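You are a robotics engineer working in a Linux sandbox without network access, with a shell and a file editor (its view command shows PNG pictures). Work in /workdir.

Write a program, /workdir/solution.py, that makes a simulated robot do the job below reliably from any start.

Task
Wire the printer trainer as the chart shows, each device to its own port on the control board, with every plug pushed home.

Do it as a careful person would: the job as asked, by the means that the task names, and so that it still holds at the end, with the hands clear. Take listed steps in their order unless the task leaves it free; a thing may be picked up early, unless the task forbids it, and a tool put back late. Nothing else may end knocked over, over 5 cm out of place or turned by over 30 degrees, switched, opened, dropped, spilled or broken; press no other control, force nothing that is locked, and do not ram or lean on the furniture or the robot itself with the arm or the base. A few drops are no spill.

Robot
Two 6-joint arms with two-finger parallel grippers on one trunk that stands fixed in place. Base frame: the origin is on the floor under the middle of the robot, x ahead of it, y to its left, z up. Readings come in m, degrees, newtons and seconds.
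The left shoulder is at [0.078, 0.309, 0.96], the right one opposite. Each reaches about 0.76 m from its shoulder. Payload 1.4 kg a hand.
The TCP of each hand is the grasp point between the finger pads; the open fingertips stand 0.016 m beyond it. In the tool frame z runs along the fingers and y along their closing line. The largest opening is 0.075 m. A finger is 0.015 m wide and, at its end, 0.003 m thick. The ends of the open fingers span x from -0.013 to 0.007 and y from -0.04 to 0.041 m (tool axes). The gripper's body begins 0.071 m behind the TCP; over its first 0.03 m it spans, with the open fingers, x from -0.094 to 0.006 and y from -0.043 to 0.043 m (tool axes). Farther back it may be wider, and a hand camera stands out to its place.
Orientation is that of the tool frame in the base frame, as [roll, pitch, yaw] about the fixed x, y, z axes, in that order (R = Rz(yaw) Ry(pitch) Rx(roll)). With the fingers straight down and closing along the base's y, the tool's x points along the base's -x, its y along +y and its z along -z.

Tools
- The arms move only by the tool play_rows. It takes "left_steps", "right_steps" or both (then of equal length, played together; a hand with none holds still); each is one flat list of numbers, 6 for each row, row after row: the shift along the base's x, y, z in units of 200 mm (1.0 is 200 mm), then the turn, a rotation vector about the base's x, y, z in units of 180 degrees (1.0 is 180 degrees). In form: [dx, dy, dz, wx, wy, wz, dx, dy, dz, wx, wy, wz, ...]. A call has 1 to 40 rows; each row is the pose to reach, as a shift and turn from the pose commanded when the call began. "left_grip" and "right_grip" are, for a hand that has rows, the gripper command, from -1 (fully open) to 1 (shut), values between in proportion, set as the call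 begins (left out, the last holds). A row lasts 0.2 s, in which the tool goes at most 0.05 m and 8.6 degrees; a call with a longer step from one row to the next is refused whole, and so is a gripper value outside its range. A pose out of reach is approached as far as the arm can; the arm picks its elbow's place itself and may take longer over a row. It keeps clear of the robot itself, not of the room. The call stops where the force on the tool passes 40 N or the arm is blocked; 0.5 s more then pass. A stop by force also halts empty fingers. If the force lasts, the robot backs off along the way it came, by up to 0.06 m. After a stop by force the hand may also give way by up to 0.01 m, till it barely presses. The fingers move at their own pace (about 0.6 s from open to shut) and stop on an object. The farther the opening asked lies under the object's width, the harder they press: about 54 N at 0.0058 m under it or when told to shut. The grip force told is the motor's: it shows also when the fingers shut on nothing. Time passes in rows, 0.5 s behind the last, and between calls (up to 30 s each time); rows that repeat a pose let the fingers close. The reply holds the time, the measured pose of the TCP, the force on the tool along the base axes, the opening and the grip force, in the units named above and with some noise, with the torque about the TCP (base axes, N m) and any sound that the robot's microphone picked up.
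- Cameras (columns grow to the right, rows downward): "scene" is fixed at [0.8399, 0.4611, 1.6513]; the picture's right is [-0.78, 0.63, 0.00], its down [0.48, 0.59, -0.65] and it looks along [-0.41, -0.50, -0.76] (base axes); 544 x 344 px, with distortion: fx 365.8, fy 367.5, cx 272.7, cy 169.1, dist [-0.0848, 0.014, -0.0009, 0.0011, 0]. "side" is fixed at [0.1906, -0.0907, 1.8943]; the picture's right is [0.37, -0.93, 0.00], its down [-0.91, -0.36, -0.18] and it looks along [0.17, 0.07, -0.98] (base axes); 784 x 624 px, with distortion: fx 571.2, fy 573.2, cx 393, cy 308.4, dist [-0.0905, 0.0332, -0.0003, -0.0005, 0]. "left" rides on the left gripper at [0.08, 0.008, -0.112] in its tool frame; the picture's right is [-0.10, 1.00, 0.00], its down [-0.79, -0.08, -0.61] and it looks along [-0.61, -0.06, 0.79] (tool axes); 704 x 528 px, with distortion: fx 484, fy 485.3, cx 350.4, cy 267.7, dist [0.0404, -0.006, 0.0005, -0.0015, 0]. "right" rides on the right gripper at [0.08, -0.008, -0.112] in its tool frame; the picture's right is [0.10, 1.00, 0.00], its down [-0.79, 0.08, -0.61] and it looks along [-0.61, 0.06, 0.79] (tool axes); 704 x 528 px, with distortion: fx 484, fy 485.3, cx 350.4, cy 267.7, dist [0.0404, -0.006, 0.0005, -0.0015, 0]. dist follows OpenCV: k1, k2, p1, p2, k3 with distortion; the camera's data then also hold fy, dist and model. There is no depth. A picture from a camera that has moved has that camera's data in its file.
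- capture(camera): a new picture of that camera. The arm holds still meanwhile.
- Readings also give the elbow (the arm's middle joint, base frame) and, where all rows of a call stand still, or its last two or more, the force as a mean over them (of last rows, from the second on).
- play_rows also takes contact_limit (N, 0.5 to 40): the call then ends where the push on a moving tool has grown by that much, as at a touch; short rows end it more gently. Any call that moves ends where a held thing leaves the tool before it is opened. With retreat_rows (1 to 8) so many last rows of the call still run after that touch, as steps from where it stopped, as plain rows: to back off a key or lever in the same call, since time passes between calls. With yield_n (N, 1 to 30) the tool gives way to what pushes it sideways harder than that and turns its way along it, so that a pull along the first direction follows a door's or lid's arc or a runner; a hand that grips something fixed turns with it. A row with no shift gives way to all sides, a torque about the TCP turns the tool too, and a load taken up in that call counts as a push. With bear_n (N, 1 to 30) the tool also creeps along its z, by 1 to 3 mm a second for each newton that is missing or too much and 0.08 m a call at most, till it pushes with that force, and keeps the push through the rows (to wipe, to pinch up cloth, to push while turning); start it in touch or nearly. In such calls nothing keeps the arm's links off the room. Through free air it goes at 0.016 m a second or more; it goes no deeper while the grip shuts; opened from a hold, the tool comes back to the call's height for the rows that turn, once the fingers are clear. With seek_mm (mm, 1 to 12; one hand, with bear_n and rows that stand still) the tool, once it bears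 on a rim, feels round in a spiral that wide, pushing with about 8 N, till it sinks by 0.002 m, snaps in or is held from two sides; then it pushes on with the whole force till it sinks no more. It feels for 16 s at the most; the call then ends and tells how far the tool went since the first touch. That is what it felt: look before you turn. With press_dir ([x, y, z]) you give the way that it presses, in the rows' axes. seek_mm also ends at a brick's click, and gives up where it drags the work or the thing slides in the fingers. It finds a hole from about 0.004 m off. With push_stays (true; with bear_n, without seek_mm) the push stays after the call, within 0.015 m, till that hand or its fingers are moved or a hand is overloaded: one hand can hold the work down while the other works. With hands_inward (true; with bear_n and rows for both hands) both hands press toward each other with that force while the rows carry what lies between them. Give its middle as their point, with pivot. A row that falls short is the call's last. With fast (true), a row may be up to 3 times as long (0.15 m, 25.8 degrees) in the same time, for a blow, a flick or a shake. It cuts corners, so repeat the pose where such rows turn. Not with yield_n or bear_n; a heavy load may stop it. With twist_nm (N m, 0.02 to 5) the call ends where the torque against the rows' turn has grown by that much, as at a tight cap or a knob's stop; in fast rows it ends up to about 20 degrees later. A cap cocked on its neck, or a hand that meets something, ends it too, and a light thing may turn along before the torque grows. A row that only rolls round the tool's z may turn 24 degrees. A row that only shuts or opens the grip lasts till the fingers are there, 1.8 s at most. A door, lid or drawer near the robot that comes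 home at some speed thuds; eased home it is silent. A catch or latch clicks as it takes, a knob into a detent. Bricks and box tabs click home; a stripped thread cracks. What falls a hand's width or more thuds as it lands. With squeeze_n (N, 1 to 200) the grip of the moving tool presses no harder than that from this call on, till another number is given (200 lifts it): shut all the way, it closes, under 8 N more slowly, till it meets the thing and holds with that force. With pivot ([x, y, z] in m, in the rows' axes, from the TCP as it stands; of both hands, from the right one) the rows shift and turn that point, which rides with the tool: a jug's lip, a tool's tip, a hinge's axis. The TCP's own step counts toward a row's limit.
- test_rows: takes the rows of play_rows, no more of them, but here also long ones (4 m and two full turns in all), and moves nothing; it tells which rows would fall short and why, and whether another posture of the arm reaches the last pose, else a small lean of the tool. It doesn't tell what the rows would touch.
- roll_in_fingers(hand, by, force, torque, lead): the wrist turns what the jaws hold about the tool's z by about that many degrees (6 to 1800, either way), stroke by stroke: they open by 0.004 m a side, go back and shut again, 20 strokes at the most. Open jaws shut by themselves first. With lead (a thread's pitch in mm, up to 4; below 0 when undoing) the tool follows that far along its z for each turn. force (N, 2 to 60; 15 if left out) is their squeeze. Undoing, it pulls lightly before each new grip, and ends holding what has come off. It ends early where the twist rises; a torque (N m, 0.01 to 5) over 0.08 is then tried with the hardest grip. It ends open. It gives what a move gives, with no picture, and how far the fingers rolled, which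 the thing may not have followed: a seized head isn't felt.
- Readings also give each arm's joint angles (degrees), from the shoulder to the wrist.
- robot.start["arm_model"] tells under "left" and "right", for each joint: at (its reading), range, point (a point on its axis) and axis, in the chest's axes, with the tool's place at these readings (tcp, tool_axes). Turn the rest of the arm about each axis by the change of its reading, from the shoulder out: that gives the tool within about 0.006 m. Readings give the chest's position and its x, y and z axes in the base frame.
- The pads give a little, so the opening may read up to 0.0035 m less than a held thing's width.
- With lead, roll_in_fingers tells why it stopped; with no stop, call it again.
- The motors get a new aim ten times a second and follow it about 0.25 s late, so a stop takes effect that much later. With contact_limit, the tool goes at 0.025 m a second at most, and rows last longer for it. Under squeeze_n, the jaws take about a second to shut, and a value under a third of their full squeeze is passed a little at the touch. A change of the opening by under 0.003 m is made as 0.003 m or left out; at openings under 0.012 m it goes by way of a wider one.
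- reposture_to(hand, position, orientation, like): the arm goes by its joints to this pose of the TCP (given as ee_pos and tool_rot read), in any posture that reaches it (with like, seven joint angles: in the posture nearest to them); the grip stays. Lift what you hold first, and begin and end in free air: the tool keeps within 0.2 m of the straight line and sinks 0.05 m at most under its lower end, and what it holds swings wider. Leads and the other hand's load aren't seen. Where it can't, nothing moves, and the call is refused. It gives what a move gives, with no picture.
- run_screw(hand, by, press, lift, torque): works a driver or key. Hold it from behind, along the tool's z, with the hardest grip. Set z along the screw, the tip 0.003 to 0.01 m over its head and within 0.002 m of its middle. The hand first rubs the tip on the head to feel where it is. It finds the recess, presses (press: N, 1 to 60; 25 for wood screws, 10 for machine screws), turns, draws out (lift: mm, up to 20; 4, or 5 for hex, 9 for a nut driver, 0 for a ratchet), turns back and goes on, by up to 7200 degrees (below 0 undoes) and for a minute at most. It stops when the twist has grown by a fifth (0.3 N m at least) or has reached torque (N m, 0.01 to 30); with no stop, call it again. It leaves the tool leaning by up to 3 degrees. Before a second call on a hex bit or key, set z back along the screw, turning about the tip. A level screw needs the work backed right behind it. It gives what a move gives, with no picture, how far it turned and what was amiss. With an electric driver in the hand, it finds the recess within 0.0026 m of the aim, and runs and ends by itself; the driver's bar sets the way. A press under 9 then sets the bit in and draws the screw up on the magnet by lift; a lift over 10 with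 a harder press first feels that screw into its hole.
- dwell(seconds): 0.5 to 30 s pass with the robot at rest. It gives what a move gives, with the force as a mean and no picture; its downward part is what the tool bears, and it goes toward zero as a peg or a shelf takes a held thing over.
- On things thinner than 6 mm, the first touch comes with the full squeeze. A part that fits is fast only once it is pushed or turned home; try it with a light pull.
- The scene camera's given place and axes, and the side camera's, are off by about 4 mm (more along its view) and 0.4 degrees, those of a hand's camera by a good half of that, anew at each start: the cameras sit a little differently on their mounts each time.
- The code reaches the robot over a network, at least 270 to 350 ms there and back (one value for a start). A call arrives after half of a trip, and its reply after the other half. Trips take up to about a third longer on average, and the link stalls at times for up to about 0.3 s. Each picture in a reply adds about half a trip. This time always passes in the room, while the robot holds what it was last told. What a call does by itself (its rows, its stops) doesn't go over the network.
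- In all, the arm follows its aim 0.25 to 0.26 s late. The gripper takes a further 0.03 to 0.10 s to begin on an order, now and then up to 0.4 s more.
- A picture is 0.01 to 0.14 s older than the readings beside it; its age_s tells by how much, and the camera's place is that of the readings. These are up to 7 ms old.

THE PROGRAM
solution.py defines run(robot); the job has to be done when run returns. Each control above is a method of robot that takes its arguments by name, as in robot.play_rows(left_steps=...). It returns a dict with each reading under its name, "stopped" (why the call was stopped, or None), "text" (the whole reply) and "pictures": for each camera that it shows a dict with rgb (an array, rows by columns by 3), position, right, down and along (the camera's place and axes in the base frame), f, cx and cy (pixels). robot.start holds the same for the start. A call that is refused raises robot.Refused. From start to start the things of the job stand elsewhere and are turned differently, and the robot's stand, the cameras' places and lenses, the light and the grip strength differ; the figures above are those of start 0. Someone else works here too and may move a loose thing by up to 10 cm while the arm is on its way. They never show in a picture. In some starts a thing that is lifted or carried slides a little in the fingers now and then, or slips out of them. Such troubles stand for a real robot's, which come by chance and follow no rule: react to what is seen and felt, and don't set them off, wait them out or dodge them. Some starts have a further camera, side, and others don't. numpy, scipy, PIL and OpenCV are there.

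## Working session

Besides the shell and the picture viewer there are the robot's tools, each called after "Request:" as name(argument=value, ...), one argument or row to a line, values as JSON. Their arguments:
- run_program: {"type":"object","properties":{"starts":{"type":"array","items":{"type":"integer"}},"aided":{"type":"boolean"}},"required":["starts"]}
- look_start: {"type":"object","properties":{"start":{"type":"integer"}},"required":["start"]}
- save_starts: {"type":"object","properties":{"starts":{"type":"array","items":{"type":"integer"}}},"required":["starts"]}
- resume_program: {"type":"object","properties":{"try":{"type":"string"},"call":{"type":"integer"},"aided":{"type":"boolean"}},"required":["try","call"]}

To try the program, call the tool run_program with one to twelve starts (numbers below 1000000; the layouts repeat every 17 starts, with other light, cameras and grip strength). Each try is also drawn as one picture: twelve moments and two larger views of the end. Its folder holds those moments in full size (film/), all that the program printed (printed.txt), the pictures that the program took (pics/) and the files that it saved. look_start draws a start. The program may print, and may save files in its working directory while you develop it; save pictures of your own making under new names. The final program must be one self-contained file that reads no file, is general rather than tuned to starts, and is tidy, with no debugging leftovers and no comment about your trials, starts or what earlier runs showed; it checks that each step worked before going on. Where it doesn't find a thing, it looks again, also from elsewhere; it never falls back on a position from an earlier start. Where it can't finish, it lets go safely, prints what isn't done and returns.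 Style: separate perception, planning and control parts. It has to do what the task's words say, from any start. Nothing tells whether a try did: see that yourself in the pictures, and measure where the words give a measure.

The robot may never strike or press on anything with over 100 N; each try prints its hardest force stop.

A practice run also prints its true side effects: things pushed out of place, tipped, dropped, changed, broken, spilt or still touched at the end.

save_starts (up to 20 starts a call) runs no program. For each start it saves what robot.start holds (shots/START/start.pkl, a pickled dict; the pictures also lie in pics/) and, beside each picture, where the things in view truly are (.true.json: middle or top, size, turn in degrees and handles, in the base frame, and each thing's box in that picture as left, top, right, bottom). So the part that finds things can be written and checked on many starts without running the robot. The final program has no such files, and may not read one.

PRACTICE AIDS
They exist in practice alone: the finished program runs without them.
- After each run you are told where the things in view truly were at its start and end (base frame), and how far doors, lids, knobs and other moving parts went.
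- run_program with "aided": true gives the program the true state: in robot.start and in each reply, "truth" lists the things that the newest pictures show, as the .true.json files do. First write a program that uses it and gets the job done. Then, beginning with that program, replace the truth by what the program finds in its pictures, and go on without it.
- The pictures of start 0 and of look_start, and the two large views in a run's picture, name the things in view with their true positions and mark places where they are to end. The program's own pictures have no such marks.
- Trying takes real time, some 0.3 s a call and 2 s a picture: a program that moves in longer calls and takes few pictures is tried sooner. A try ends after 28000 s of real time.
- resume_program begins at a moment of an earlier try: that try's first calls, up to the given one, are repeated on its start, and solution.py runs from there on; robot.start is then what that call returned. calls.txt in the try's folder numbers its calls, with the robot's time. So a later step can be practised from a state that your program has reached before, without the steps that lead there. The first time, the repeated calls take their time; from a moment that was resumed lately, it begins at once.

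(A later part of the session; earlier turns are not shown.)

```bash
cd /workdir; wc -l src/*.py; cat src/g_task.py
```

```text
   419 src/a_models.py
   282 src/b_views.py
   455 src/c_plugs.py
    87 src/d_cables.py
   522 src/e_planning.py
   227 src/f_control.py
   654 src/g_task.py
  2646 total


# ========================================================================================== TASK

MOST_ROUNDS = 120


def bell(points, middle, width):
    """A normal density over the table."""
    return np.exp(-0.5 * (norm((points - middle)[:, :2], axis=1) / width) ** 2) / width ** 2


def wiggle(pushes, across):
    """Forces that push down while they circle."""
    return np.outer(pushes, -UP) + across * level(np.arange(len(pushes)) * np.pi / 3)


class Job:
    """Wires the trainer, one plug a round, with one arm at a time."""

    def __init__(self, robot):
        self.robot, self.scene = robot, Scene()
        self.arms = [Arm(robot, hand) for hand in ('right', 'left')]
        self.arm = None  # the one at work
        self.hold = None  # what it holds
        self.sights = []  # the pictures of this round
        self.before = []  # the loose plugs as they lay when a lead was begun
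        self.spent = []  # tool poses from which nothing came since the last plug went home
        self.phantoms = []  # places where a plug seemed to be and was not
        self.layouts = []  # spots where the free end of this lead has been let down
        self.fruitless = 0  # rounds since a plug last went home
        self.checked = False  # whether it is known which sockets hold a plug
        self.sweeps = 0

    # ------------------------------------------------------------------------------------ getting about

    def relief(self, without=None):
        return self.scene.relief([plug for plug in self.scene.loose if plug is not without])

    def room(self):
        """The working arm's room; it has less to spare than is kept when planning ahead."""
        return Room(self.arm.calibration, self.relief(), 1.5 * DEG)

    def use(self, arm):
        if arm is not self.arm:
            self.park()
            self.arm = arm

    def park(self):
        """Draws the working arm back to its own side."""
        if self.arm is not None:
            side, room = 1 if self.arm.hand == 'left' else -1, self.room()
            postures = grid(side * np.arange(50, -21, -5), [-5], [85], [84], [90], [-20 * side]) * DEG
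            free = (room.clearance(self.arm.calibration.tool(postures), FULL_OPENING) > 0) & room.arm_clear(postures)
            self.arm.travel(room.relief, postures[free.argmax()], FREE_HEIGHT, hold=0)
            self.arm = None

    def look(self):
        return self.arm.look(self.scene, self.hold)

    def view(self, spots, earlier, arms=None, facing=UP):
        """Takes the picture that tells most of these spots."""
        relief, plans = self.relief(), []
        for arm in arms or self.arms:
            posture, worth = plan_view(Room(arm.calibration, relief), arm.blank, spots, earlier, arm.q, facing)
            plans.append((worth * (1 if arm is self.arm else 0.6), arm, posture))
        worth, arm, posture = max(plans, key=lambda plan: plan[0])
        if worth == 0:
            raise Setback('no camera can be brought to bear')
        self.use(arm)
        arm.travel(relief, posture, FREE_HEIGHT)
        if abs(arm.gap - LOOKING_GAP) > 3 * MM:
            arm.jaws(LOOKING_GAP)
        if any('pop' in other.heard for other in self.arms):
            raise Setback('a plug has come out')
        return self.look()

    def bring(self, tool):
        """Carries the held plug to a tool pose, and comes down on it from above."""
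        arm = self.arm
        change = offset(tool, arm.tool())
        if norm(change[:2]) < 35 * MM and norm(change[3:]) < 30 * DEG:
            arm.rise(max(change[2], 0) + 8 * MM, hold=0)
            arm.line(shifted(tool, (max(-change[2], 0) + 8 * MM) * UP), hold=0)
        else:
            arm.travel(self.relief(), shifted(tool, 16 * MM * UP), CARRYING_HEIGHT, hold=0)
        arm.line(tool, 5 * MM)
        arm.relax()

    def crowding(self, points):
        return crowding(self.sights, points)

    # ------------------------------------------------------------------------------------ finding things

    def locate_trainer(self):
        views = [View(picture) for picture in self.robot.start['pictures'].values()]
        for arm, inward in itertools.product(self.arms, (0.3, 0.7, 1.1)):
            if find_trainer(views) is None:
                home, side = arm.q, 1 if arm.hand == 'left' else -1
                arm.follow([np.array([-side * inward, 0, 1.3, 1.3, np.pi / 2, 0])])
                views.append(arm.capture())
                arm.follow([home])
        trainer = find_trainer(views)
        if trainer is None:
            raise Setback('the trainer was not found')
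        for arm in self.arms:
            arm.calibration = Calibration(arm.kinematics, trainer, arm.mount)

    def calibrate(self, arm):
        """Looks at the trainer from several sides, so that the arm learns where it truly is."""
        spots, sights = np.array([socket.mouth + 8 * MM * UP for socket in self.scene.sockets]), []
        while arm.calibration.pictures < 4:
            if len(sights) == 10:
                raise Setback(f'the {arm.hand} camera does not make out the trainer')
            sights.append(self.view(spots, sights, [arm]))
        return [sight for sight in sights if sight.view.registered][1:]

    def locate_chart(self):
        spots, sights = grid([0.19, 0.26], np.linspace(-0.2, 0.2, 9), [0.05]), []
        scene, known = self.scene, self.scene.chart
        for _ in range(4):
            sights.append(self.view(spots, sights, facing=-level(0.0)))
            scene.chart = find_chart(sights)
            if scene.chart is not None:
                return
            scene.chart = known

    def check_sockets(self, sights):
        """Notes which sockets hold a plug, looking again at those that the pictures leave in doubt."""
        for _ in range(6):
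            empty = Scene()
            fresh = [Evidence(sight.view, sight.white, empty) for sight in sights]
            unseen = [socket for socket in self.scene.sockets if len(showing_best(fresh, socket.mouth + 10 * MM * UP)) < 2]
            if not unseen:
                break
            sights = sights + [self.view(np.array([socket.mouth + 30 * MM * UP for socket in unseen]), sights)]
        for socket in self.scene.sockets:
            socket.quality = quality = seated_quality(socket, fresh)
            if quality is not None:
                socket.filled = quality > (0.2 if socket.filled else 0.5)
        self.checked = True

    def note_plugs(self, colour, places, relief):
        """Finds the loose plugs of a colour in this round's pictures, and forgets those that are gone."""
        open_sockets = sum(not socket.filled and socket.colour == colour for socket in self.scene.sockets)
        plugs = find_plugs(colour, self.sights, places, relief, open_sockets)
        for plug in plugs:
            plug.quality *= 0.5 ** sum(norm(plug.middle() - place) < 12 * MM for place in self.phantoms)

        def settled(old):
            return (any(norm(old.middle() - plug.middle()) < 12 * MM for plug in plugs)
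                    or len(showing_best(self.sights, old.middle())) > 1 and norm(places - old.middle(), axis=1).min() < 8 * MM)

        self.scene.loose = [old for old in self.scene.loose if old.colour != colour or not settled(old)] + plugs
        return plugs

    def first_survey(self):
        relief = self.scene.relief()
        places = resting_places(relief, np.array([-0.22, -0.42]), np.array([0.24, 0.42]), 22 * MM)
        for side in (1, -1):
            spots = grid(np.linspace(-0.17, 0.17, 12), side * np.linspace(0.22, 0.31, 4), [8 * MM])
            for _ in range(3):
                self.sights.append(self.view(spots, self.sights))
        for colour in COLOURS:
            self.note_plugs(colour, places, relief)

    def prior(self, places, socket, anchor):
        """How likely each place is for the plug that goes into a socket."""
        if anchor is not None:
            return bell(places, anchor.mouth, 0.11) + 2 * bell(places, socket.mouth if anchor.free_end is None else anchor.free_end, 0.04)
        known = sorted((plug.middle() for plug in self.scene.loose if plug.colour == socket.colour),
                       key=lambda middle: norm(middle - socket.mouth))
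        known = [middle for middle in known if norm(middle - known[0]) < 0.2]
        return 0.15 * bell(places, 0 * UP, 0.3) + sum(bell(places, middle, 0.03) / len(known) for middle in known)

    def search(self, socket, anchor):
        """Looks round for plugs that may go into the socket; with an anchor, for the other end of its lead."""
        colour, relief, self.sights = socket.colour, self.scene.relief(), []
        places, most = resting_places(relief, *TABLE, 45 * MM), 12
        if anchor is not None:
            places, most = places[norm(places - anchor.mouth, axis=1) < CABLE_LENGTH - 0.03], 7
        prior, votes, focus = self.prior(places, socket, anchor), np.zeros(len(places)), None
        for count in range(1, most + 1):
            spots = focus.solid() + 6 * MM * UP if focus else draw_spots(places, prior * np.exp(np.clip(4 * votes, -3, 4)))
            self.sights.append(self.view(spots, self.sights))
            votes += blob_votes(self.sights[-1], colour, places)
            if count > 1:
                plugs = self.note_plugs(colour, places, relief)
                focus = plugs[0] if plugs and focus is None else None
                plugs = plugs if anchor is None else self.mates(anchor, plugs, relief, count)
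                sure = [plug for plug in plugs if plug.quality > (1.3 if count < 0.7 * most else 0.8)
                        and len(showing_best(self.sights, plug.middle())) > 1]
                if sure:
                    return sure
                focus = plugs[0] if plugs and focus else None
        return []

    def mates(self, anchor, plugs, relief, views):
        """The plug that is the other end of the lead in the anchor socket, if it can be told yet.

        Where only one such lead is begun, a mistake shows when the last one is lifted: a plug is pulled out.
        """
        fills = [port.filled + device.filled for port, device in self.scene.connections if port.colour == anchor.colour]
        if not plugs or sum(fills) == 2 * len(fills) - 1:
            return plugs[:1]
        odds = mate_odds(anchor, plugs, self.before, self.sights, relief)
        best, second = np.sort(np.r_[odds, -1])[:-3:-1]
        return [plugs[odds.argmax()]] if best - second > 6.5 - 0.4 * views * (fills.count(1) == 1) and best > 1 else []

    # ------------------------------------------------------------------------------------ handling a plug

    def bias(self, tools):
        """Cost of trying again what has not worked."""
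        return sum(1.5 * np.exp(-(norm(tools[:, :3, 3] - other[:3, 3], axis=1) / 0.025) ** 2
                                - (norm(tools[:, :3, :3] - other[:3, :3], axis=(1, 2)) / 0.6) ** 2) for other in self.spent)

    def choose_move(self, plugs, sockets, anchor):
        """The cheapest way for either arm to get on: (arm, plug, grasp or rake); with no plug, the anchor's is meant."""
        relief, options = self.scene.relief(), []
        for colour in COLOURS:
            if plugs and colour != plugs[0].colour:
                places = [resting_places(relief, plug.middle() - 0.06, plug.middle() + 0.06, 30 * MM) for plug in plugs]
                self.note_plugs(colour, np.concatenate(places), relief)
        for plug, arm in itertools.product(plugs, self.arms):
            course = Trail(plug.frame, plug.colour, self.sights, relief, 0.16).course()
            grasp, raking = self.best_grasp(arm, plug, course, sockets, anchor, self.bias), relaying_cost(plug, sockets) + 4
            options.append((arm, plug, grasp))
            if anchor is None and (grasp is None or grasp.cost > raking):
                rake = plan_rake(Room(arm.calibration, self.relief(plug)), course, self.bias)
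                options.append((arm, plug, rake and replace(rake, cost=raking + rake.cost)))
        if anchor is not None:
            anchor.filled = False
            grasps = [plan_unplugging(Room(arm.calibration, self.relief(), 1.5 * DEG), anchor, self.bias) for arm in self.arms]
            anchor.filled = True
            cost = 10.5 - self.fruitless + len(self.layouts)
            options += [(arm, None, replace(grasp, cost=cost + 0.3 * grasp.cost)) for arm, grasp in zip(self.arms, grasps)]
        options = [option for option in options if option[2] is not None and np.isfinite(option[2].cost)]
        if not options:
            raise Setback('no hand can get at the plug' if plugs else f'no loose {sockets[0].colour} plug was found')
        return min(options, key=lambda option: option[2].cost + 0.3 * (option[0] is not self.arm))

    def best_grasp(self, arm, plug, course, sockets, anchor, bias):
        """A grasp by the plug's body or, failing that, by its cable's course."""
        room, rest = Room(arm.calibration, self.relief(plug)), [sight.without([plug]) for sight in self.sights]
        outlook, best = Outlook(room, plug, sockets, anchor), None
        for cable in (None, *cable_stretches(course)):
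            grasp = plan_grasp(room, plug, course, outlook, lambda points: crowding(rest, points), bias, cable)
            if grasp is not None and (best is None or grasp.cost < best.cost):
                best = grasp
            if best is not None and best.cost < outlook.relaying + 3:
                break
        return best

    def rake(self, rake):
        arm = self.arm
        self.spent.append(rake.tools[0])
        arm.travel(self.relief(), shifted(rake.tools[0], 20 * MM * UP), FREE_HEIGHT, opening=0)
        arm.line(shifted(rake.tools[0], 4 * MM * UP), 6 * MM)
        try:
            arm.shove(rake.tools[np.r_[0, 0, 0:len(rake.tools)]], PINCH, -rake.push * UP)
            arm.line(shifted(arm.tool(), (rake.tools[-3] - rake.tools[-1])[:3, 3] + 3 * MM * UP), hold=0)
        finally:
            arm.rise(0.04)

    def refind(self, plug, sight):
        """The plug in a picture from close by, where the hand may have pushed it by its cable."""
        sight = sight.without([other for other in self.scene.loose if other is not plug])
        seen, relief = realign_plug(plug, sight), self.relief(plug)
        if seen.quality > 0.45:
            return seen
        places = resting_places(relief, plug.middle() - 0.08, plug.middle() + 0.08, 30 * MM)
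        found = [other for other in find_plugs(plug.colour, [sight], places, relief, 1) if other.quality > seen.quality + 0.2]
        if not found and seen.quality < 0.2:
            self.phantoms.append(plug.middle())
            raise Setback('the plug is not where it was seen')
        return found[0] if found else seen

    def approach(self, plug, grasp, sockets, anchor):
< truncated lines 288-363 >
...lf.bring(shifted(tool, 8 * MM * UP))
            if not (arm.sink(carry(arm.tool(), [self.hold.tip()])[0, 2] - floor + 14 * MM) or arm.sink(16 * MM)):
                raise Setback('the plug met no ground')
            sight = self.look()
            arm.unload()
            if carry(sight.view.tool, finger_points(arm.gap, FINGERTIPS, 4))[:, 2].min() < floor + 1.5 * MM:
                raise Setback('the plug is too deep in the fingers')
            hold = self.hold
            self.inspect(sight, floor)
            if self.hold.middle[2] < FINGER[0, 0] + 8 * MM:
                return
            self.hold = replace(hold, gauged=False)  # it stood on something else
        raise Setback('the plug could not be gauged')

    def pivot(self, sockets, anchor, tries):
        """Tips the plug in the fingers by pushing its nose against a side of the trainer or of a motor."""
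        arm, room = self.arm, self.room()
        cost, socket, angle = plan_tipping(room, self.hold, sockets, arm.tool()[:3, 3])
        if not np.isfinite(cost) or not angle + 5 * DEG < self.hold.angle < 108 * DEG:
            raise Setback('this hand cannot get the plug to its socket')
        if not self.hold.gauged and self.hold.angle < 62 * DEG:
            self.gauge(anchor)
        cost, wall = plan_pivot(room, self.hold, angle, arm.tool()[:3, 3], socket, anchor, self.crowding, self.bias)
        if not np.isfinite(cost):
            raise Setback('there is no wall to tip the plug against')
        self.spent.append(wall.against(self.hold, self.hold.angle))
        self.bring(shifted(self.spent[-1], wall.normal * 9 * MM + 3 * MM * UP))
        self.inspect(self.look())
        felt = self.feel(replace(wall, spot=wall.spot - min(tries, 2) * 0.8 * MM * UP))
        if felt is not None:
            arm.jaws(0, 1, 4)
            try:
                self.swivel(felt, angle - max(tries - 1, 0) * 3 * DEG)
            finally:
                arm.jaws(0)
        arm.line(shifted(arm.tool(), wall.normal * 10 * MM + 8 * MM * UP))
        self.inspect(self.look())

    def feel(self, wall):
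        """Moves the plug's lip up to a wall; gives the wall as it was felt, or None if it was missed."""
        arm, hold = self.arm, self.hold
        goal, lip = wall.against(hold, hold.angle), hold.lip(hold.angle)
        apart, force = np.array([[9, 9, 5, 0, 0, 0], [0, 0, 0, 1, 2.5, 3]])
        arm.shove(shifted(goal, np.outer(apart, wall.normal) * MM), lip, np.outer(force, -wall.normal))
        apart = wall.apart(arm.tool(), hold, hold.angle)[0]
        arm.unload()
        return replace(wall, spot=wall.spot + apart * wall.normal) if abs(apart) < 9 * MM else None

    def swivel(self, wall, goal):
        """Pushes the lightly held plug's lip against the wall, stroke by stroke, till the plug is at an angle.

        Each stroke slides the lip up the wall, which helps the plug round.  The wrist is a soft spring:
        what a stroke falls short tells how much force was missing.
        """
        arm, hold, angle, force = self.arm, self.hold, self.hold.angle, 2.2
        angles = np.arange(angle + 12 * DEG, goal - 25 * DEG, -DEG)
        lifts, pushes = np.array([[-1, -1, -1, -0.3, 0.4, 1], [0, 0, 1, 1, 1, 1]])
        high = np.clip(carry(arm.tool(), [hold.lip(angle)])[0, 2] - wall.spot[2], -2 * MM, 4 * MM)
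        for _ in range(10):
            steps = np.linspace(angle, max(angle - 12 * DEG, goal + 4 * DEG), 4)[[0, 0, 0, 1, 2, 3]]
            crept = 2 * MM * ramp(hold.angle - angle, 5 * DEG, 30 * DEG)  # into the fingers
            tools = shifted(wall.against(hold, steps), np.outer(lifts * wall.slide - high - crept, UP))
            arm.shove(tools, hold.lip(angle), np.outer(pushes, -force * wall.normal))
            angle = angles[abs(wall.apart(arm.tool(), hold, angles)).argmin()]
            self.hold = hold.turned(angle)
            if angle < goal + 10 * DEG:
                break
            force = np.clip(force + WRIST_RATE * 18 * MM * (angle - steps[-1]), 1, 5.5)
            over = carry(arm.tool(), [hold.lip(angle)])[0, 2] - wall.spot[2] - wall.slide + crept
            high = np.clip(high + 0.6 * (over + 1 * MM), -2 * MM, 4 * MM)

    def insert(self, sockets, anchor):
        """Tries to push the plug home; gives the socket that it went into, or None if it has to be tipped anew."""
        arm, room, missed, laid = self.arm, self.room(), [], None
        most = max(SEATING_RANGE[1], plan_tipping(room, self.hold, sockets, arm.tool()[:3, 3])[2] + 8 * DEG)
        for _ in range(8):
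            if not self.hold.gauged and self.hold.angle < most + 2 * DEG:
                self.gauge(anchor)
            if self.hold.angle < SEATING_RANGE[0]:
                raise Setback('the plug is tipped too far to be seen well')
            cost, socket, seat = plan_seat(room, self.hold, sockets, arm.tool()[:3, 3], missed[1:])
            if self.hold.angle > most + 4 * DEG * bool(missed) or not np.isfinite(cost):
                return None
            if len(missed) > 1:
                self.sweep(seat)
            over = shifted(Entry(self.hold, seat).landing, 5 * MM * UP)
            if anchor is None and laid is None:
                sockets, laid = [socket], self.lay_out(socket, over)
            self.bring(over)
            self.inspect(self.look())
            if not self.hold.gauged:
                continue
            entered = False
            arm.hears('snap')
            with suppress(Setback):
                entered = self.enter(socket, Entry(self.hold, seat))
                if entered:
                    self.push_home(socket)
            arm.unload()
            if arm.hears('snap'):
                socket.free_end = laid
                return socket
            missed.append(seat)
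            self.hold.gauged = entered and len(missed) % 2 == 1
        raise Setback('the plug does not go in')

    def takers(self, sockets, start, sideways=False):
        """The rooms of the arms that could get a plug into one of the sockets."""
        aimed, relief = pinched(sockets[0].colour, 75 * DEG, sideways), self.relief()
        rooms = [Room(arm.calibration, relief) for arm in self.arms]
        return [room for room in rooms if np.isfinite(plan_tipping(room, aimed, sockets, start)[0])]

    def lay_out(self, port, tool):
        """Lifts the lead till its other end hangs free, and lets that down on the bare table; gives the spot."""
        arm, device = self.arm, dict(self.scene.connections)[port]
        path, spot = plan_layout(self.room(), arm.posture(tool), self.takers([device], port.mouth), device, self.layouts, self.crowding)
        self.layouts.append(spot)
        arm.travel(self.relief(), path[0], HANGING_HEIGHT, hold=5)
        arm.follow(path[1:], hold=0)
        return spot

    def sweep(self, seat):
        """Brushes the nose over a mouth, to clear it of any cable."""
        self.sweeps += 1
        ends = plan_sweep(self.room(), self.hold, seat, self.sweeps)
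        if ends is not None:
            self.bring(ends[0])
            self.arm.shove(nudged(ends[0], np.outer(np.arange(1, 8) / 7, offset(ends[1], ends[0]))), PINCH, 0 * UP)

    def enter(self, socket, entry):
        """Sets the nose's corner into the mouth, draws it into the hole's corner and stands the plug up there."""
        arm = self.arm
        landing, corner = (carry(tool, [entry.corner])[0] for tool in (entry.landing, entry.tools[0]))
        for _ in range(2):
            arm.lower(entry.corner, landing, 0.8 * MM, 3, beyond=0.3 * DEG)
            if carry(arm.tool(), [entry.corner])[0, 2] < landing[2] + 2.5 * MM:
                break
        touching, way = arm.q, entry.ways.sum(0)
        for forces in ([0, 0, 0, 1, 2, 2.7, 3], [3, 4, 4.7, 5]):
            arm.press(touching, entry.corner, np.outer(forces, way) - 1.3 * UP)
            off = carry(arm.tool(), [entry.corner])[0] - corner
            self.slid = forces[-1], entry.ways @ off, off[2]
            if (entry.ways @ off).min() > -1.3 * MM:
                break
        if abs(off).max() > 7 * MM:
            return False
        tools = shifted(entry.tools[1:], off - np.outer(np.linspace(1, 3.5, 6), MM * UP))
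        arm.shove(tools, entry.corner, np.outer(np.linspace(2.6, 1, 6), way) - 5 * UP)
        return abs(self.tip_from(socket)[:2]).max() < 5.5 * MM

    def tip_from(self, socket):
        return carry(self.arm.tool(), [self.hold.tip()])[0] - socket.mouth

    def push_home(self, socket):
        """Presses the plug down until it snaps; if need be once more, after letting it settle in looser fingers."""
        arm = self.arm
        if self.bear_down(socket):
            arm.play(arm.q, hold=2)
            arm.jaws(0, 1, 4)
            try:
                arm.press(arm.q, self.hold.tip(), wiggle([2] * 7, 2))
            finally:
                arm.jaws(0)
            self.bear_down(socket)

    def bear_down(self, socket):
        """Presses ever harder with a wiggle; tells whether the plug is left stuck in the hole."""
        arm = self.arm
        touching, sunk = arm.q, self.tip_from(socket)[2]
        with suppress(Setback):  # a stop on force is as good an end of a push as any
            for pushes in ([5, 7, 8, 9, 10, 11, 12], [14, 16, 16], [18, 20, 20], [22, 24, 24], [26, 28, 28], [12, 3]):
                arm.press(touching, self.hold.tip(), wiggle(pushes, 2 * (pushes[-1] > 3)))
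                off = self.tip_from(socket)
                if 'snap' in arm.heard or abs(off[:2]).max() > 4 * MM + 0.2 * MM * pushes[-1] or off[2] < sunk - 14 * MM:
                    return False
        off = self.tip_from(socket)
        return 'snap' not in arm.heard and abs(off[:2]).max() < 4.5 * MM and off[2] < max(sunk - 0.8 * MM, -1 * MM)

    def let_go(self, opening):
        self.hold = None
        self.arm.jaws(opening)
        self.arm.rise(0.035, 10 * MM, hold=0)

    def lay_down(self, sockets, anchor):
        """Lays the held plug where it can be taken well next time."""
        arm, room, hold = self.arm, self.room(), self.hold
        start = arm.tool()[:3, 3]
        tool = plan_rest(room, hold, start, self.takers(sockets, start, hold.sideways), sockets, anchor, self.crowding, self.bias)
        if tool is not None and arm.gap > 1.5 * MM:
            self.spent.append(tool)
            with suppress(Setback):
                arm.travel(room.relief, shifted(tool, 8 * MM * UP), CARRYING_HEIGHT)
                arm.sink(11 * MM)
            arm.unload()
        self.scene.loose.append(Plug(hold.colour, arm.tool() @ hold.frame()))
        if anchor is not None:
            anchor.free_end = self.scene.loose[-1].middle()
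        self.let_go(plug_width(hold.colour) + 10 * MM)
        arm.jaws(8 * MM, 10, 5)
        wedged = arm.gap > 10 * MM
        if wedged:
            with suppress(Setback):
                arm.sink(0.035)
        self.let_go(45 * MM if wedged else 18 * MM)

    # ------------------------------------------------------------------------------------ the rounds

    def free_ports(self, colour):
        return [port for port, device in self.scene.connections if port.colour == colour and not (port.filled or device.filled)]

    def next_task(self):
        """The sockets that the next plug may go into, and the socket that holds its lead's other end, if any."""
        begun = [sorted(pair, key=lambda socket: socket.filled) for pair in self.scene.connections if pair[0].filled != pair[1].filled]
        if begun:
            empty, anchor = min(begun, key=lambda pair: pair[1].free_end is None)
            return [empty], anchor
        return next(filter(None, map(self.free_ports, COLOURS)), []), None

    def round(self, sockets, anchor):
        """Gets a plug into the hand, and pushes it home or else lays it down somewhere better.

        A begun lead whose free end cannot be found or reached is taken out again and laid out anew.
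        """
        colour = sockets[0].colour
        if anchor is None and colour != 'black':
            self.locate_chart()
        plugs = self.search(sockets[0], anchor)
        arm, plug, move = self.choose_move(plugs, sockets, anchor)
        self.fruitless += 1
        if anchor is None or plug is None:
            self.before = [other for other in self.scene.loose if other.colour == colour and other not in plugs[:bool(anchor)]]
        else:
            anchor.free_end = plug.middle()
        self.use(arm)
        if isinstance(move, Rake):
            return self.rake(move)
        self.spent.append(move.tool)
        try:
            if plug is None:
                seat, anchor = anchor, None
                sockets = self.free_ports(colour) + [next(pair[0] for pair in self.scene.connections if seat in pair)]
                taken = self.unplug(seat, move)
            else:
                taken = self.take(*self.approach(plug, move, sockets, anchor))
            for tries in range(5 * taken):
                socket = self.insert(sockets, anchor)
                if socket is not None:
                    return self.release(socket, anchor)
                self.pivot(sockets, anchor, tries)
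        finally:
            if self.hold is not None:
                self.lay_down(sockets, anchor)

    def release(self, socket, anchor):
        """Notes that the held plug is home, and lets go of it."""
        socket.filled, self.spent, self.phantoms, self.fruitless = True, [], [], 0
        if anchor is not None:
            anchor.free_end, self.layouts = None, []
        self.let_go(max(self.arm.gap + 8 * MM, 18 * MM))

    def prepare(self):
        self.sights = []
        for arm in self.arms:
            self.sights += self.calibrate(arm)
        self.locate_chart()
        self.check_sockets(self.sights)
        self.first_survey()

    def work(self):
        self.locate_trainer()
        prepared = False
        for _ in range(MOST_ROUNDS):
            try:
                self.checked &= not any([arm.hears('pop') for arm in self.arms])
                if not prepared:
                    self.prepare()
                    prepared = True
                if not self.checked or not self.next_task()[0]:
                    self.check_sockets([])
                sockets, anchor = self.next_task()
                if not sockets:
                    return
                self.round(sockets, anchor)
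            except Setback as setback:
                print(f'Trying again, as {setback}.')

    def finish(self):
        if self.hold is not None:
            self.let_go(45 * MM)
        self.park()


def run(robot):
    job = Job(robot)
    for step in (job.work, job.finish):
        try:
            step()
        except (Setback, robot.Refused) as setback:
            print(f'Stopped, as {setback}.')
    missing = [socket.name for socket in job.scene.sockets if not socket.filled]
    print('Not done: no plug in ' + ', '.join(missing) + '.' if missing else 'All plugs are home.')
```

```bash
cd /workdir; cat dev/hook.py; cat dev/sum.py; cat dev/s.sh; cat dev/mk3.sh; cat dev/why.py
```

```text
import traceback
LOG=[]; ROBOT=[None]; STACK=[]
def P(*a): print('%4d %6.1f'%(ROBOT[0].n,ROBOT[0].t),'  '*len(STACK),*a)
def mm(x): return np.round(np.asarray(x)*1e3,1)
def ang(F):
    z=F[:3,2]; d=np.arctan2(z[1],z[0]); dip=np.arcsin(np.clip(-z[2],-1,1)); M=plug_turn(d,dip).T@F[:3,:3]; return np.round(np.r_[d,dip,(np.arctan2(M[1,0],M[0,0])+np.pi/4)%np.pi-np.pi/4]/DEG)
def hl(T): return np.round([bearing(np.cross(T[:3,1],UP))/DEG,np.arcsin(np.clip(T[2,0]/np.hypot(T[2,0],T[2,2]),-1,1))/DEG,np.arcsin(T[2,1])/DEG])
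def truth_near(job,p):
    T=ROBOT[0].truth
    if not T: return ''
    if CENTRE[0] is None:
        B=job.arms[0].calibration.trainer; CENTRE[0]=np.array([round((B[0,3]-.01)/.05)*.05+.01,round((B[1,3]-.01)/.05)*.05+.01,.74])
    c=[(np.array(t['centre'])-CENTRE[0],t) for t in T if 'plug' in t['name']]
    if not c: return ''
    c,t=min(c,key=lambda c:norm(c[0]-p)); return '[err %s yaw %s tilt %s]'%(mm(p-c),t['yaw'],t['tilt']) if norm(p-c)<.025 else '[no truth]'
CENTRE=[None]
def sp(job,p): return '%s %s %s q%.2f/%s %s %s'%(p.colour,mm(p.middle()).round(),ang(p.frame),p.quality,getattr(p,'views',''),truth_near(job,p.middle()),np.round(getattr(p,'why',[]),3) if hasattr(p,'why') else '')
def sh(h): return 'hold %s %.1f%s%s'%(mm(h.middle),h.angle/DEG,' side'*bool(h.sideways),' G'*bool(h.gauged)) if h else 'none'
def wrap(cls,name,before=None,after=None):
    f=getattr(cls,name)
    def g(self,*a,**k):
        if before: P(name,before(self,*a,**k))
        STACK.append(name); t=time.process_time()
        try: r=f(self,*a,**k)
        except Setback as e: STACK.pop(); P('!!',name,e) if not hasattr(e,'told') else None; e.told=1; raise
        STACK.pop()
        if after:
            o=after(self,r,*a,**k)
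            if o is not None: P(name,'->',o)
        return r
    setattr(cls,name,g)
def logged(job,s):
    v=s.view; a=job.arm
    LOG.append(dict(n=ROBOT[0].n,hand=a.hand,pose=v.pose,tool=v.tool,registered=v.registered,gap=a.gap,white=s.white,mount=a.calibration.mount(),filled=[k.filled for k in job.scene.sockets],chart=job.scene.chart,stack=list(STACK),truth=ROBOT[0].truth,
        hold=job.hold and (job.hold.colour,job.hold.middle,job.hold.angle,job.hold.sideways),state=a.calibration.state,trainer=a.calibration.trainer,q=a.q,loose=[(p.colour,p.frame) for p in job.scene.loose],before=[(p.colour,p.frame) for p in job.before]))
    return '%s %s %s %s share %.2f step %s'%(a.hand,mm(v.tool[:3,3]).round(),hl(v.tool),'' if v.registered else 'UNREG',getattr(v,'share',0),mm(norm(v.step[:3])))
wrap(Job,'look',None,logged)
wrap(Job,'round',lambda j,s,a:'======== %s anchor %s'%([k.name for k in s],a and a.name))
wrap(Job,'locate_chart',None,lambda j,r:None if j.scene.chart is None else (mm(j.scene.chart[:3,3]),round(bearing(j.scene.chart[:3,2])/DEG)))
wrap(Job,'check_sockets',lambda j,s:'',lambda j,r,s:' '.join('%s:%s%s'%(k.name,k.quality and round(k.quality,2),'*'*int(k.filled)) for k in j.scene.sockets))
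wrap(Job,'note_plugs',None,lambda j,r,c,*a:''.join('\n'+' '*22+sp(j,p) for p in r) if r else None)
wrap(Job,'mates',None,lambda j,r,a,ps,*x:([np.round(p.why,3).tolist() for p in ps if hasattr(p,'why')],[ps.index(p) for p in r]))
wrap(Job,'choose_move',None,lambda j,r,*a:'%s UNPLUG cost %.1f %s'%(r[0].hand,r[2].cost,sh(r[2].hold)) if r[1] is None else '%s %s cost %.1f ] 0.0 RAKE %s %s %s'%(r[0].hand,mm(r[1].middle()).round(),r[2].cost,hl(r[2].tools[0]),mm(r[2].tools[0][:3,3]),mm(r[2].tools[-1][:3,3])) if isinstance(r[2],Rake) else '%s %s cost %.1f %s %s open %.0f %s'%(r[0].hand,mm(r[1].middle()).round(),r[2].cost,hl(r[2].tool),sh(r[2].hold),r[2].opening*1e3,'CABLE'*r[2].by_cable))
wrap(Job,'take',lambda j,*a:'',lambda j,r,*a:'gap %.1f'%(j.arm.gap*1e3))
wrap(Job,"inspect",None,lambda j,r,s,*a,**k:'%s q%.2f tip %s gap %.1f %s'%(sh(j.hold),j.quality,mm(carry(s.view.tool,[j.hold.tip()])[0]),j.arm.gap*1e3,truth_near(j,carry(s.view.tool,[j.hold.middle])[0])))
wrap(Job,'refind',None,lambda j,r,*a:sp(j,r))
wrap(Job,'approach',None,lambda j,r,*a:'%s %s'%(hl(r[1].tool),sh(r[1].hold)))
wrap(Arm,'restate',lambda a:(a.command-a.q)/DEG,lambda a,r:((a.command-a.q)/DEG,a.adrift))
wrap(Job,'pivot',lambda j,*a:'')
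wrap(Job,'lay_out',None,lambda j,r,p,t:'%s %s'%(mm(r).round(),hl(t)))
wrap(Job,'unplug',None,lambda j,r,*a:r)
wrap(Job,'search',None,lambda j,r,*a:'%d views %d found'%(len(j.sights),len(r)))
DIAG=True
def diag(j,s):
    if not DIAG: return ''
    for cam in (j.arm.hand,'scene'):
        r=ROBOT[0].capture(camera=cam); j.arm.heard+=str(r.get('heard','')); T=r.get('truth')
        if T is None: return ''
        truth_near(j,s.mouth)
        c=[(np.array(t['centre'])-CENTRE[0]-s.mouth-9.5*MM*UP,t) for t in T if 'plug' in t['name']]
        c=[x for x in c if norm(x[0])<.025]
        if c:
            c,t=min(c,key=lambda c:norm(c[0])); return 'TRUE %s yaw %.0f tilt %d'%(mm(c).round(),(t['yaw']+90)%180-90,t['tilt'])
    return 'TRUE none'
wrap(Job,'push_home',None,lambda j,r,s:('SNAP ' if 'snap' in j.arm.heard else 'MISS ')+diag(j,s))
wrap(Job,'feel',None,lambda j,r,w:'%s wall %s %d'%('missed' if r is None else mm((r.spot-w.spot)@w.normal),mm(w.spot).round(),bearing(w.normal)/DEG))
wrap(Job,'swivel',None,lambda j,r,w,g:'goal %.0f %s'%(g/DEG,sh(j.hold)))
wrap(Job,'gauge',None,lambda j,r,s:sh(j.hold))
wrap(Job,'sweep',None,lambda j,r,s:j.sweeps)
wrap(Job,'insert',None,lambda j,r,*a:r and 'SEATED '+r.name)
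wrap(Arm,'sink',None,lambda a,r,by:'%.0f %s'%(by*1e3,r))
wrap(Job,'enter',None,lambda j,r,s,e:'%s %s %s %s'%(s.name,r,mm(j.tip_from(s)),diag(j,s)+' slid %d %s'%(j.slid[0],mm(j.slid[1]))))
wrap(Job,'lay_down',lambda j,*a:'',lambda j,r,*a:sp(j,j.scene.loose[-1]))
wrap(Job,'park',None,None)
wrap(Arm,'lower',None,lambda a,r,pt,pl,*x,**k:'off %s F %s'%(mm(carry(a.tool(),[pt])[0]-pl),a.force))
wrap(Arm,'press',None,lambda a,r,q,pt,F:'%d tip %s'%(-F[-1][2],mm(carry(a.tool(),[pt])[0])))
wrap(Arm,'shove',None,lambda a,r,g,p,F:'%.1f off %s %s F %s'%(norm(np.reshape(F,(-1,3))[-1]),mm(offset(a.tool()@pose(SWIVEL),g[-1]@pose(SWIVEL))[:3]),hl(a.tool()),a.force))
wrap(Arm,'jaws',None,lambda a,r,*x:'gap %.1f'%(a.gap*1e3) if x[1:2]==(20,) else None)
wrap(Arm,'travel',None,lambda a,r,*x,**k:'lag %s F %s'%((a.command-a.q)/DEG,a.force) if abs((a.command-a.q)/FRICTION_LAG).max()>2.5 and k.get('hold',2) or norm(a.force)>12 else None)
_read=Arm.read
def read(self,reply):
    if reply.get('heard') and ROBOT[0]: P('HEARD',reply['heard'])
    _read(self,reply)
Arm.read=read
_realign=realign_plug
def realign_plug(p,s):
    r=_realign(p,s); P('realign',mm(r.middle()-p.middle()),'q%.2f'%r.quality) if r.quality<.5 or norm(r.middle()-p.middle())>.002 else None; return r
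_run=run
ORDER=None
def run(robot):
    if ORDER and int(abs(robot.start['left_ee_pos'][0])*1e4)%2:
        make=make_connections
        globals()['make_connections']=lambda:make()[::-1]
    _run2(robot)
def _run2(robot):
    sys.stdout=open('out.txt','w',buffering=1); ROBOT[0]=Count(robot); t=time.process_time()
    try: _run(ROBOT[0])
    except Exception: print(traceback.format_exc())
    finally:
        pickle.dump(LOG,open('log.pkl','wb')); import resource; P('end, cpu %.0f real %.0f mem %.0f'%(time.process_time()-t,time.time()-T0,resource.getrusage(0).ru_maxrss/1e3))
import sys,re,glob
# one line a round
for name in sys.argv[1:]:
  for f in sorted(glob.glob('/workdir/runs/'+(name.replace('_','_start') if '_' in name else name+'_start*')+'/out.txt'),key=lambda f:int(re.search(r'start(\d+)',f)[1])):
    print('##',f.split('/')[-2]); cur=''; n=0; t=0; looks=0
    for l in open(f):
        m=re.match(r' *(\d+) +([\d.]+) +(.*)',l)
        if not m:
            if '>>' in l: cur+=' STOP'
            elif l.startswith(('Not done','All plugs','Stopped','Traceback')) or 'Error' in l: cur+='\n'+l.strip()[:100]
            continue
        n,t,s=int(m[1]),float(m[2]),m[3]
        if s.startswith('round ='):
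            if cur: print(cur)
            k=re.findall(r"'([^']+)'",s); cur='%d %s'%(n,k[0].replace('port ','p').replace(' MOTOR','M')+'+'*(len(k)>1)); looks=0
        elif s.startswith('look'): looks+=1
        elif s.startswith('choose_grasp'):
            g=re.search(r'-> (\w)\w+ \[(.*?)\] cost ([\d.]+).*\] (-?\d+)\.\d( side)?',s); cur+=' v%d %s[%s] c%.0f t%s%s%s'%(looks,g[1].upper(),' '.join(g[2].replace('.','').split()),float(g[3]),g[4],'s'*bool(g[5]),' CABLE'*('CABLE' in s)+' RAKE'*('RAKE' in s))
        elif s.startswith('inspect'):
            a=re.search(r'\] (-?\d+)\.\d( side)?',s); last=a[1]+'s'*bool(a[2])
            if cur.endswith('>'): cur+=last
        elif s.startswith('pivot'): cur+=' P'
        elif s.startswith('feel'): cur+=('t' if float(s.split('[')[1].split(']')[0].split()[2])>25 else 'l')+last+('?' if 'missed' in s else '')+'>'
        elif s.startswith('gauge'): cur+=' g%s'%re.search(r'\] (-?\d+)\.\d',s)[1]
        elif s.startswith('sweep'): cur+=' sw'
        elif s.startswith('enter'): cur+=' e' if 'True' in s else ' E!'
        elif s.startswith('insert ->'): cur+=' =%s'%s.split('SEATED ')[1].replace('port ','p').replace(' MOTOR','M')
        elif s.startswith('lay_down ->'): cur+=' lay'
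        elif s.startswith('HEARD') and ('pop' in s or 'thud' in s or 'crack' in s): cur+=' %s@%d'%(s[6:].upper(),n)
        elif s.startswith('!!') and 'was stopped' not in s: cur+=' !'+s[3:].replace('the plug ','').replace('the ','')[:38]
        elif s.startswith('check_sockets ->'): cur+=' chk%d'%s.count('*')
        elif s.startswith('end'): cur+='\n%d %.0f %s'%(n,t,s)
    print(cur)
python3 /workdir/dev/sum.py "$@" | grep -v -E "Traceback|time limit" | sed 's/!pivot this hand cannot get to its sock/!cannot/; s/!take fingers did not close on plug/!empty/; s/!refind is not where it was seen/!gone/; s/!round no loose [a-z]* plug was found/!notfound/; s/!approach has turned away/!turned/; s/!inspect does not sit well in fingers/!sit/; s/!insert is tipped too far to be seen we/!overtipped/; s/ t0 RAKE/ RAKE/' | cut -c1-170
cd /workdir; cat src/*.py dev/dbg.py dev/hook.py > solution.py; for a in "$@"; do echo "$a" >> solution.py; done; python3 -c "exec(open('solution.py').read())"
import glob,re,sys
pat=sys.argv[2]
for f in sorted(glob.glob('runs/%s_start*/out.txt'%sys.argv[1])):
    L=open(f).read().split('\n'); hold=grasp=rnd=''; hist=[]
    for l in L:
        if '========' in l: rnd=re.sub(r"[\[\]']|port ",'',l.split('========')[1]); hist=[]
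        if 'choose_grasp ->' in l: grasp=re.sub(r'\s+',' ',l.split('->')[1].replace('.]',']').replace('. ',' '))
        m=re.search(r'(inspect|gauge) -> hold \[(.*?)\] (\S+)( side)?',l)
        if m and m[1]=='inspect':
            v=[float(x) for x in m[2].split()]; hist.append('%.0f%s(%.0f,%.0f)'%(float(m[3]),'s'*bool(m[4]),v[0],v[2]))
        if re.search(r'\d+ +pivot $',l): hist.append('P')
        if 'enter ->' in l: hist.append('e')
        if '!!' in l and re.search(pat,l): print(f[14:-8],l.split()[0],rnd,'|',grasp.split('open')[0],'|',' '.join(hist))
```

```bash
cd /workdir; sed -n 286,366p src/g_task.py
```

```text
            plug, shift, turned = seen, seen.middle() - plug.middle(), not np.allclose(seen.frame[:3, :3], plug.frame[:3, :3])
            grasp.tool = shifted(grasp.tool, shift)
            if turned or abs(shift @ now[:3, 1]) > 6 * MM or room.clearance(grasp.tool, grasp.opening) < -3 * MM:
                grasp = self.best_grasp(arm, plug, plug_tail(plug.frame)[None], sockets, anchor,
                                        lambda tools: 2 * norm(tools[:, :3, :3] - now[:3, :3], axis=(1, 2)))
                if grasp is None or norm(offset(grasp.tool, now)[3:]) > 50 * DEG:
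                    raise Setback('the plug has turned away')
                height = 22 * MM
                arm.line(shifted(now, max(grasp.tool[2, 3] + height - now[2, 3], 0) * UP), hold=0, opening=grasp.opening)
            elif height < 10 * MM and norm(shift) < 6 * MM:
                return plug, grasp
            else:
                height = 6 * MM
            arm.line(grasp.above(height), 6 * MM)
        if not grasp.by_cable:
            raise Setback('the plug keeps shifting')
        arm.line(grasp.above(6 * MM), 6 * MM)
        return plug, grasp

    def take(self, plug, grasp):
        """Closes the fingers on a plug or its cable and lifts it; tells whether the hold may do for seating it."""
        arm = self.arm
        arm.lower(PINCH, carry(grasp.above(-1.5 * MM), [PINCH])[0], 1.3 * MM, 3, 3)
        arm.relax()
        arm.jaws(0, 20, 6)
        least, most = (1.5 * MM, 6 * MM) if grasp.by_cable else (10 * MM, np.hypot(plug_width(plug.colour), PLUG_THICKNESS))
        if not least < arm.gap < most:
            arm.jaws(grasp.opening)
            raise Setback('the fingers did not close on the plug')
        self.hold = replace(grasp.hold, gauged=True)
        self.scene.loose.remove(plug)
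        arm.rise(0.035, opening=0, squeeze_n=200)
        if grasp.by_cable or self.hold.angle < 0:
            return False
        self.inspect(self.look())
        return True

    def unplug(self, socket, grasp):
        """Takes a seated plug out again."""
        arm = self.arm
        arm.travel(self.relief(), grasp.above(45 * MM), FREE_HEIGHT, opening=grasp.opening)
        arm.relax()
        self.look()
        arm.line(grasp.above(6 * MM), 6 * MM)
        self.scene.loose.append(Plug(socket.colour, grasp.tool @ grasp.hold.frame()))
        socket.filled, socket.free_end, self.checked = False, None, False
        taken = self.take(self.scene.loose[-1], grasp)
        self.checked = arm.hears('pop')
        return taken

    def inspect(self, sight, floor=None):
        """Sees how the plug sits in the fingers."""
        arm, hold = self.arm, self.hold
        if arm.gap < PLUG_THICKNESS - 4 * MM:
            raise Setback('the plug has slipped out')
        misfits = abs(arm.gap + PAD_GIVE - np.array([plug_width(hold.colour), PLUG_THICKNESS]))
        hold, quality = fit_hold(replace(hold, sideways=misfits.argmin() == 1), sight, floor)
        self.quality = quality
        if quality < 26 or hold.angle < SEATING_RANGE[1] and misfits.min() > 1.2 * MM:
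            raise Setback('the plug does not sit well in the fingers')
        self.hold = hold

    def gauge(self, anchor):
        """Sets the nose down on a bare spot, which tells how far the plug stands out of the fingers."""
        arm = self.arm
        for _ in range(3):
            tool, floor = plan_touch(self.room(), self.hold, arm.tool(), anchor, self.crowding, self.bias)
            self.spent.append(tool)
            self.bring(shifted(tool, 8 * MM * UP))
            if not (arm.sink(carry(arm.tool(), [self.hold.tip()])[0, 2] - floor + 14 * MM) or arm.sink(16 * MM)):
                raise Setback('the plug met no ground')
            sight = self.look()
            arm.unload()
            if carry(sight.view.tool, finger_points(arm.gap, FINGERTIPS, 4))[:, 2].min() < floor + 1.5 * MM:
                raise Setback('the plug is too deep in the fingers')
            hold = self.hold
            self.inspect(sight, floor)
            if self.hold.middle[2] < FINGER[0, 0] + 8 * MM:
                return
            self.hold = replace(hold, gauged=False)  # it stood on something else
        raise Setback('the plug could not be gauged')
```

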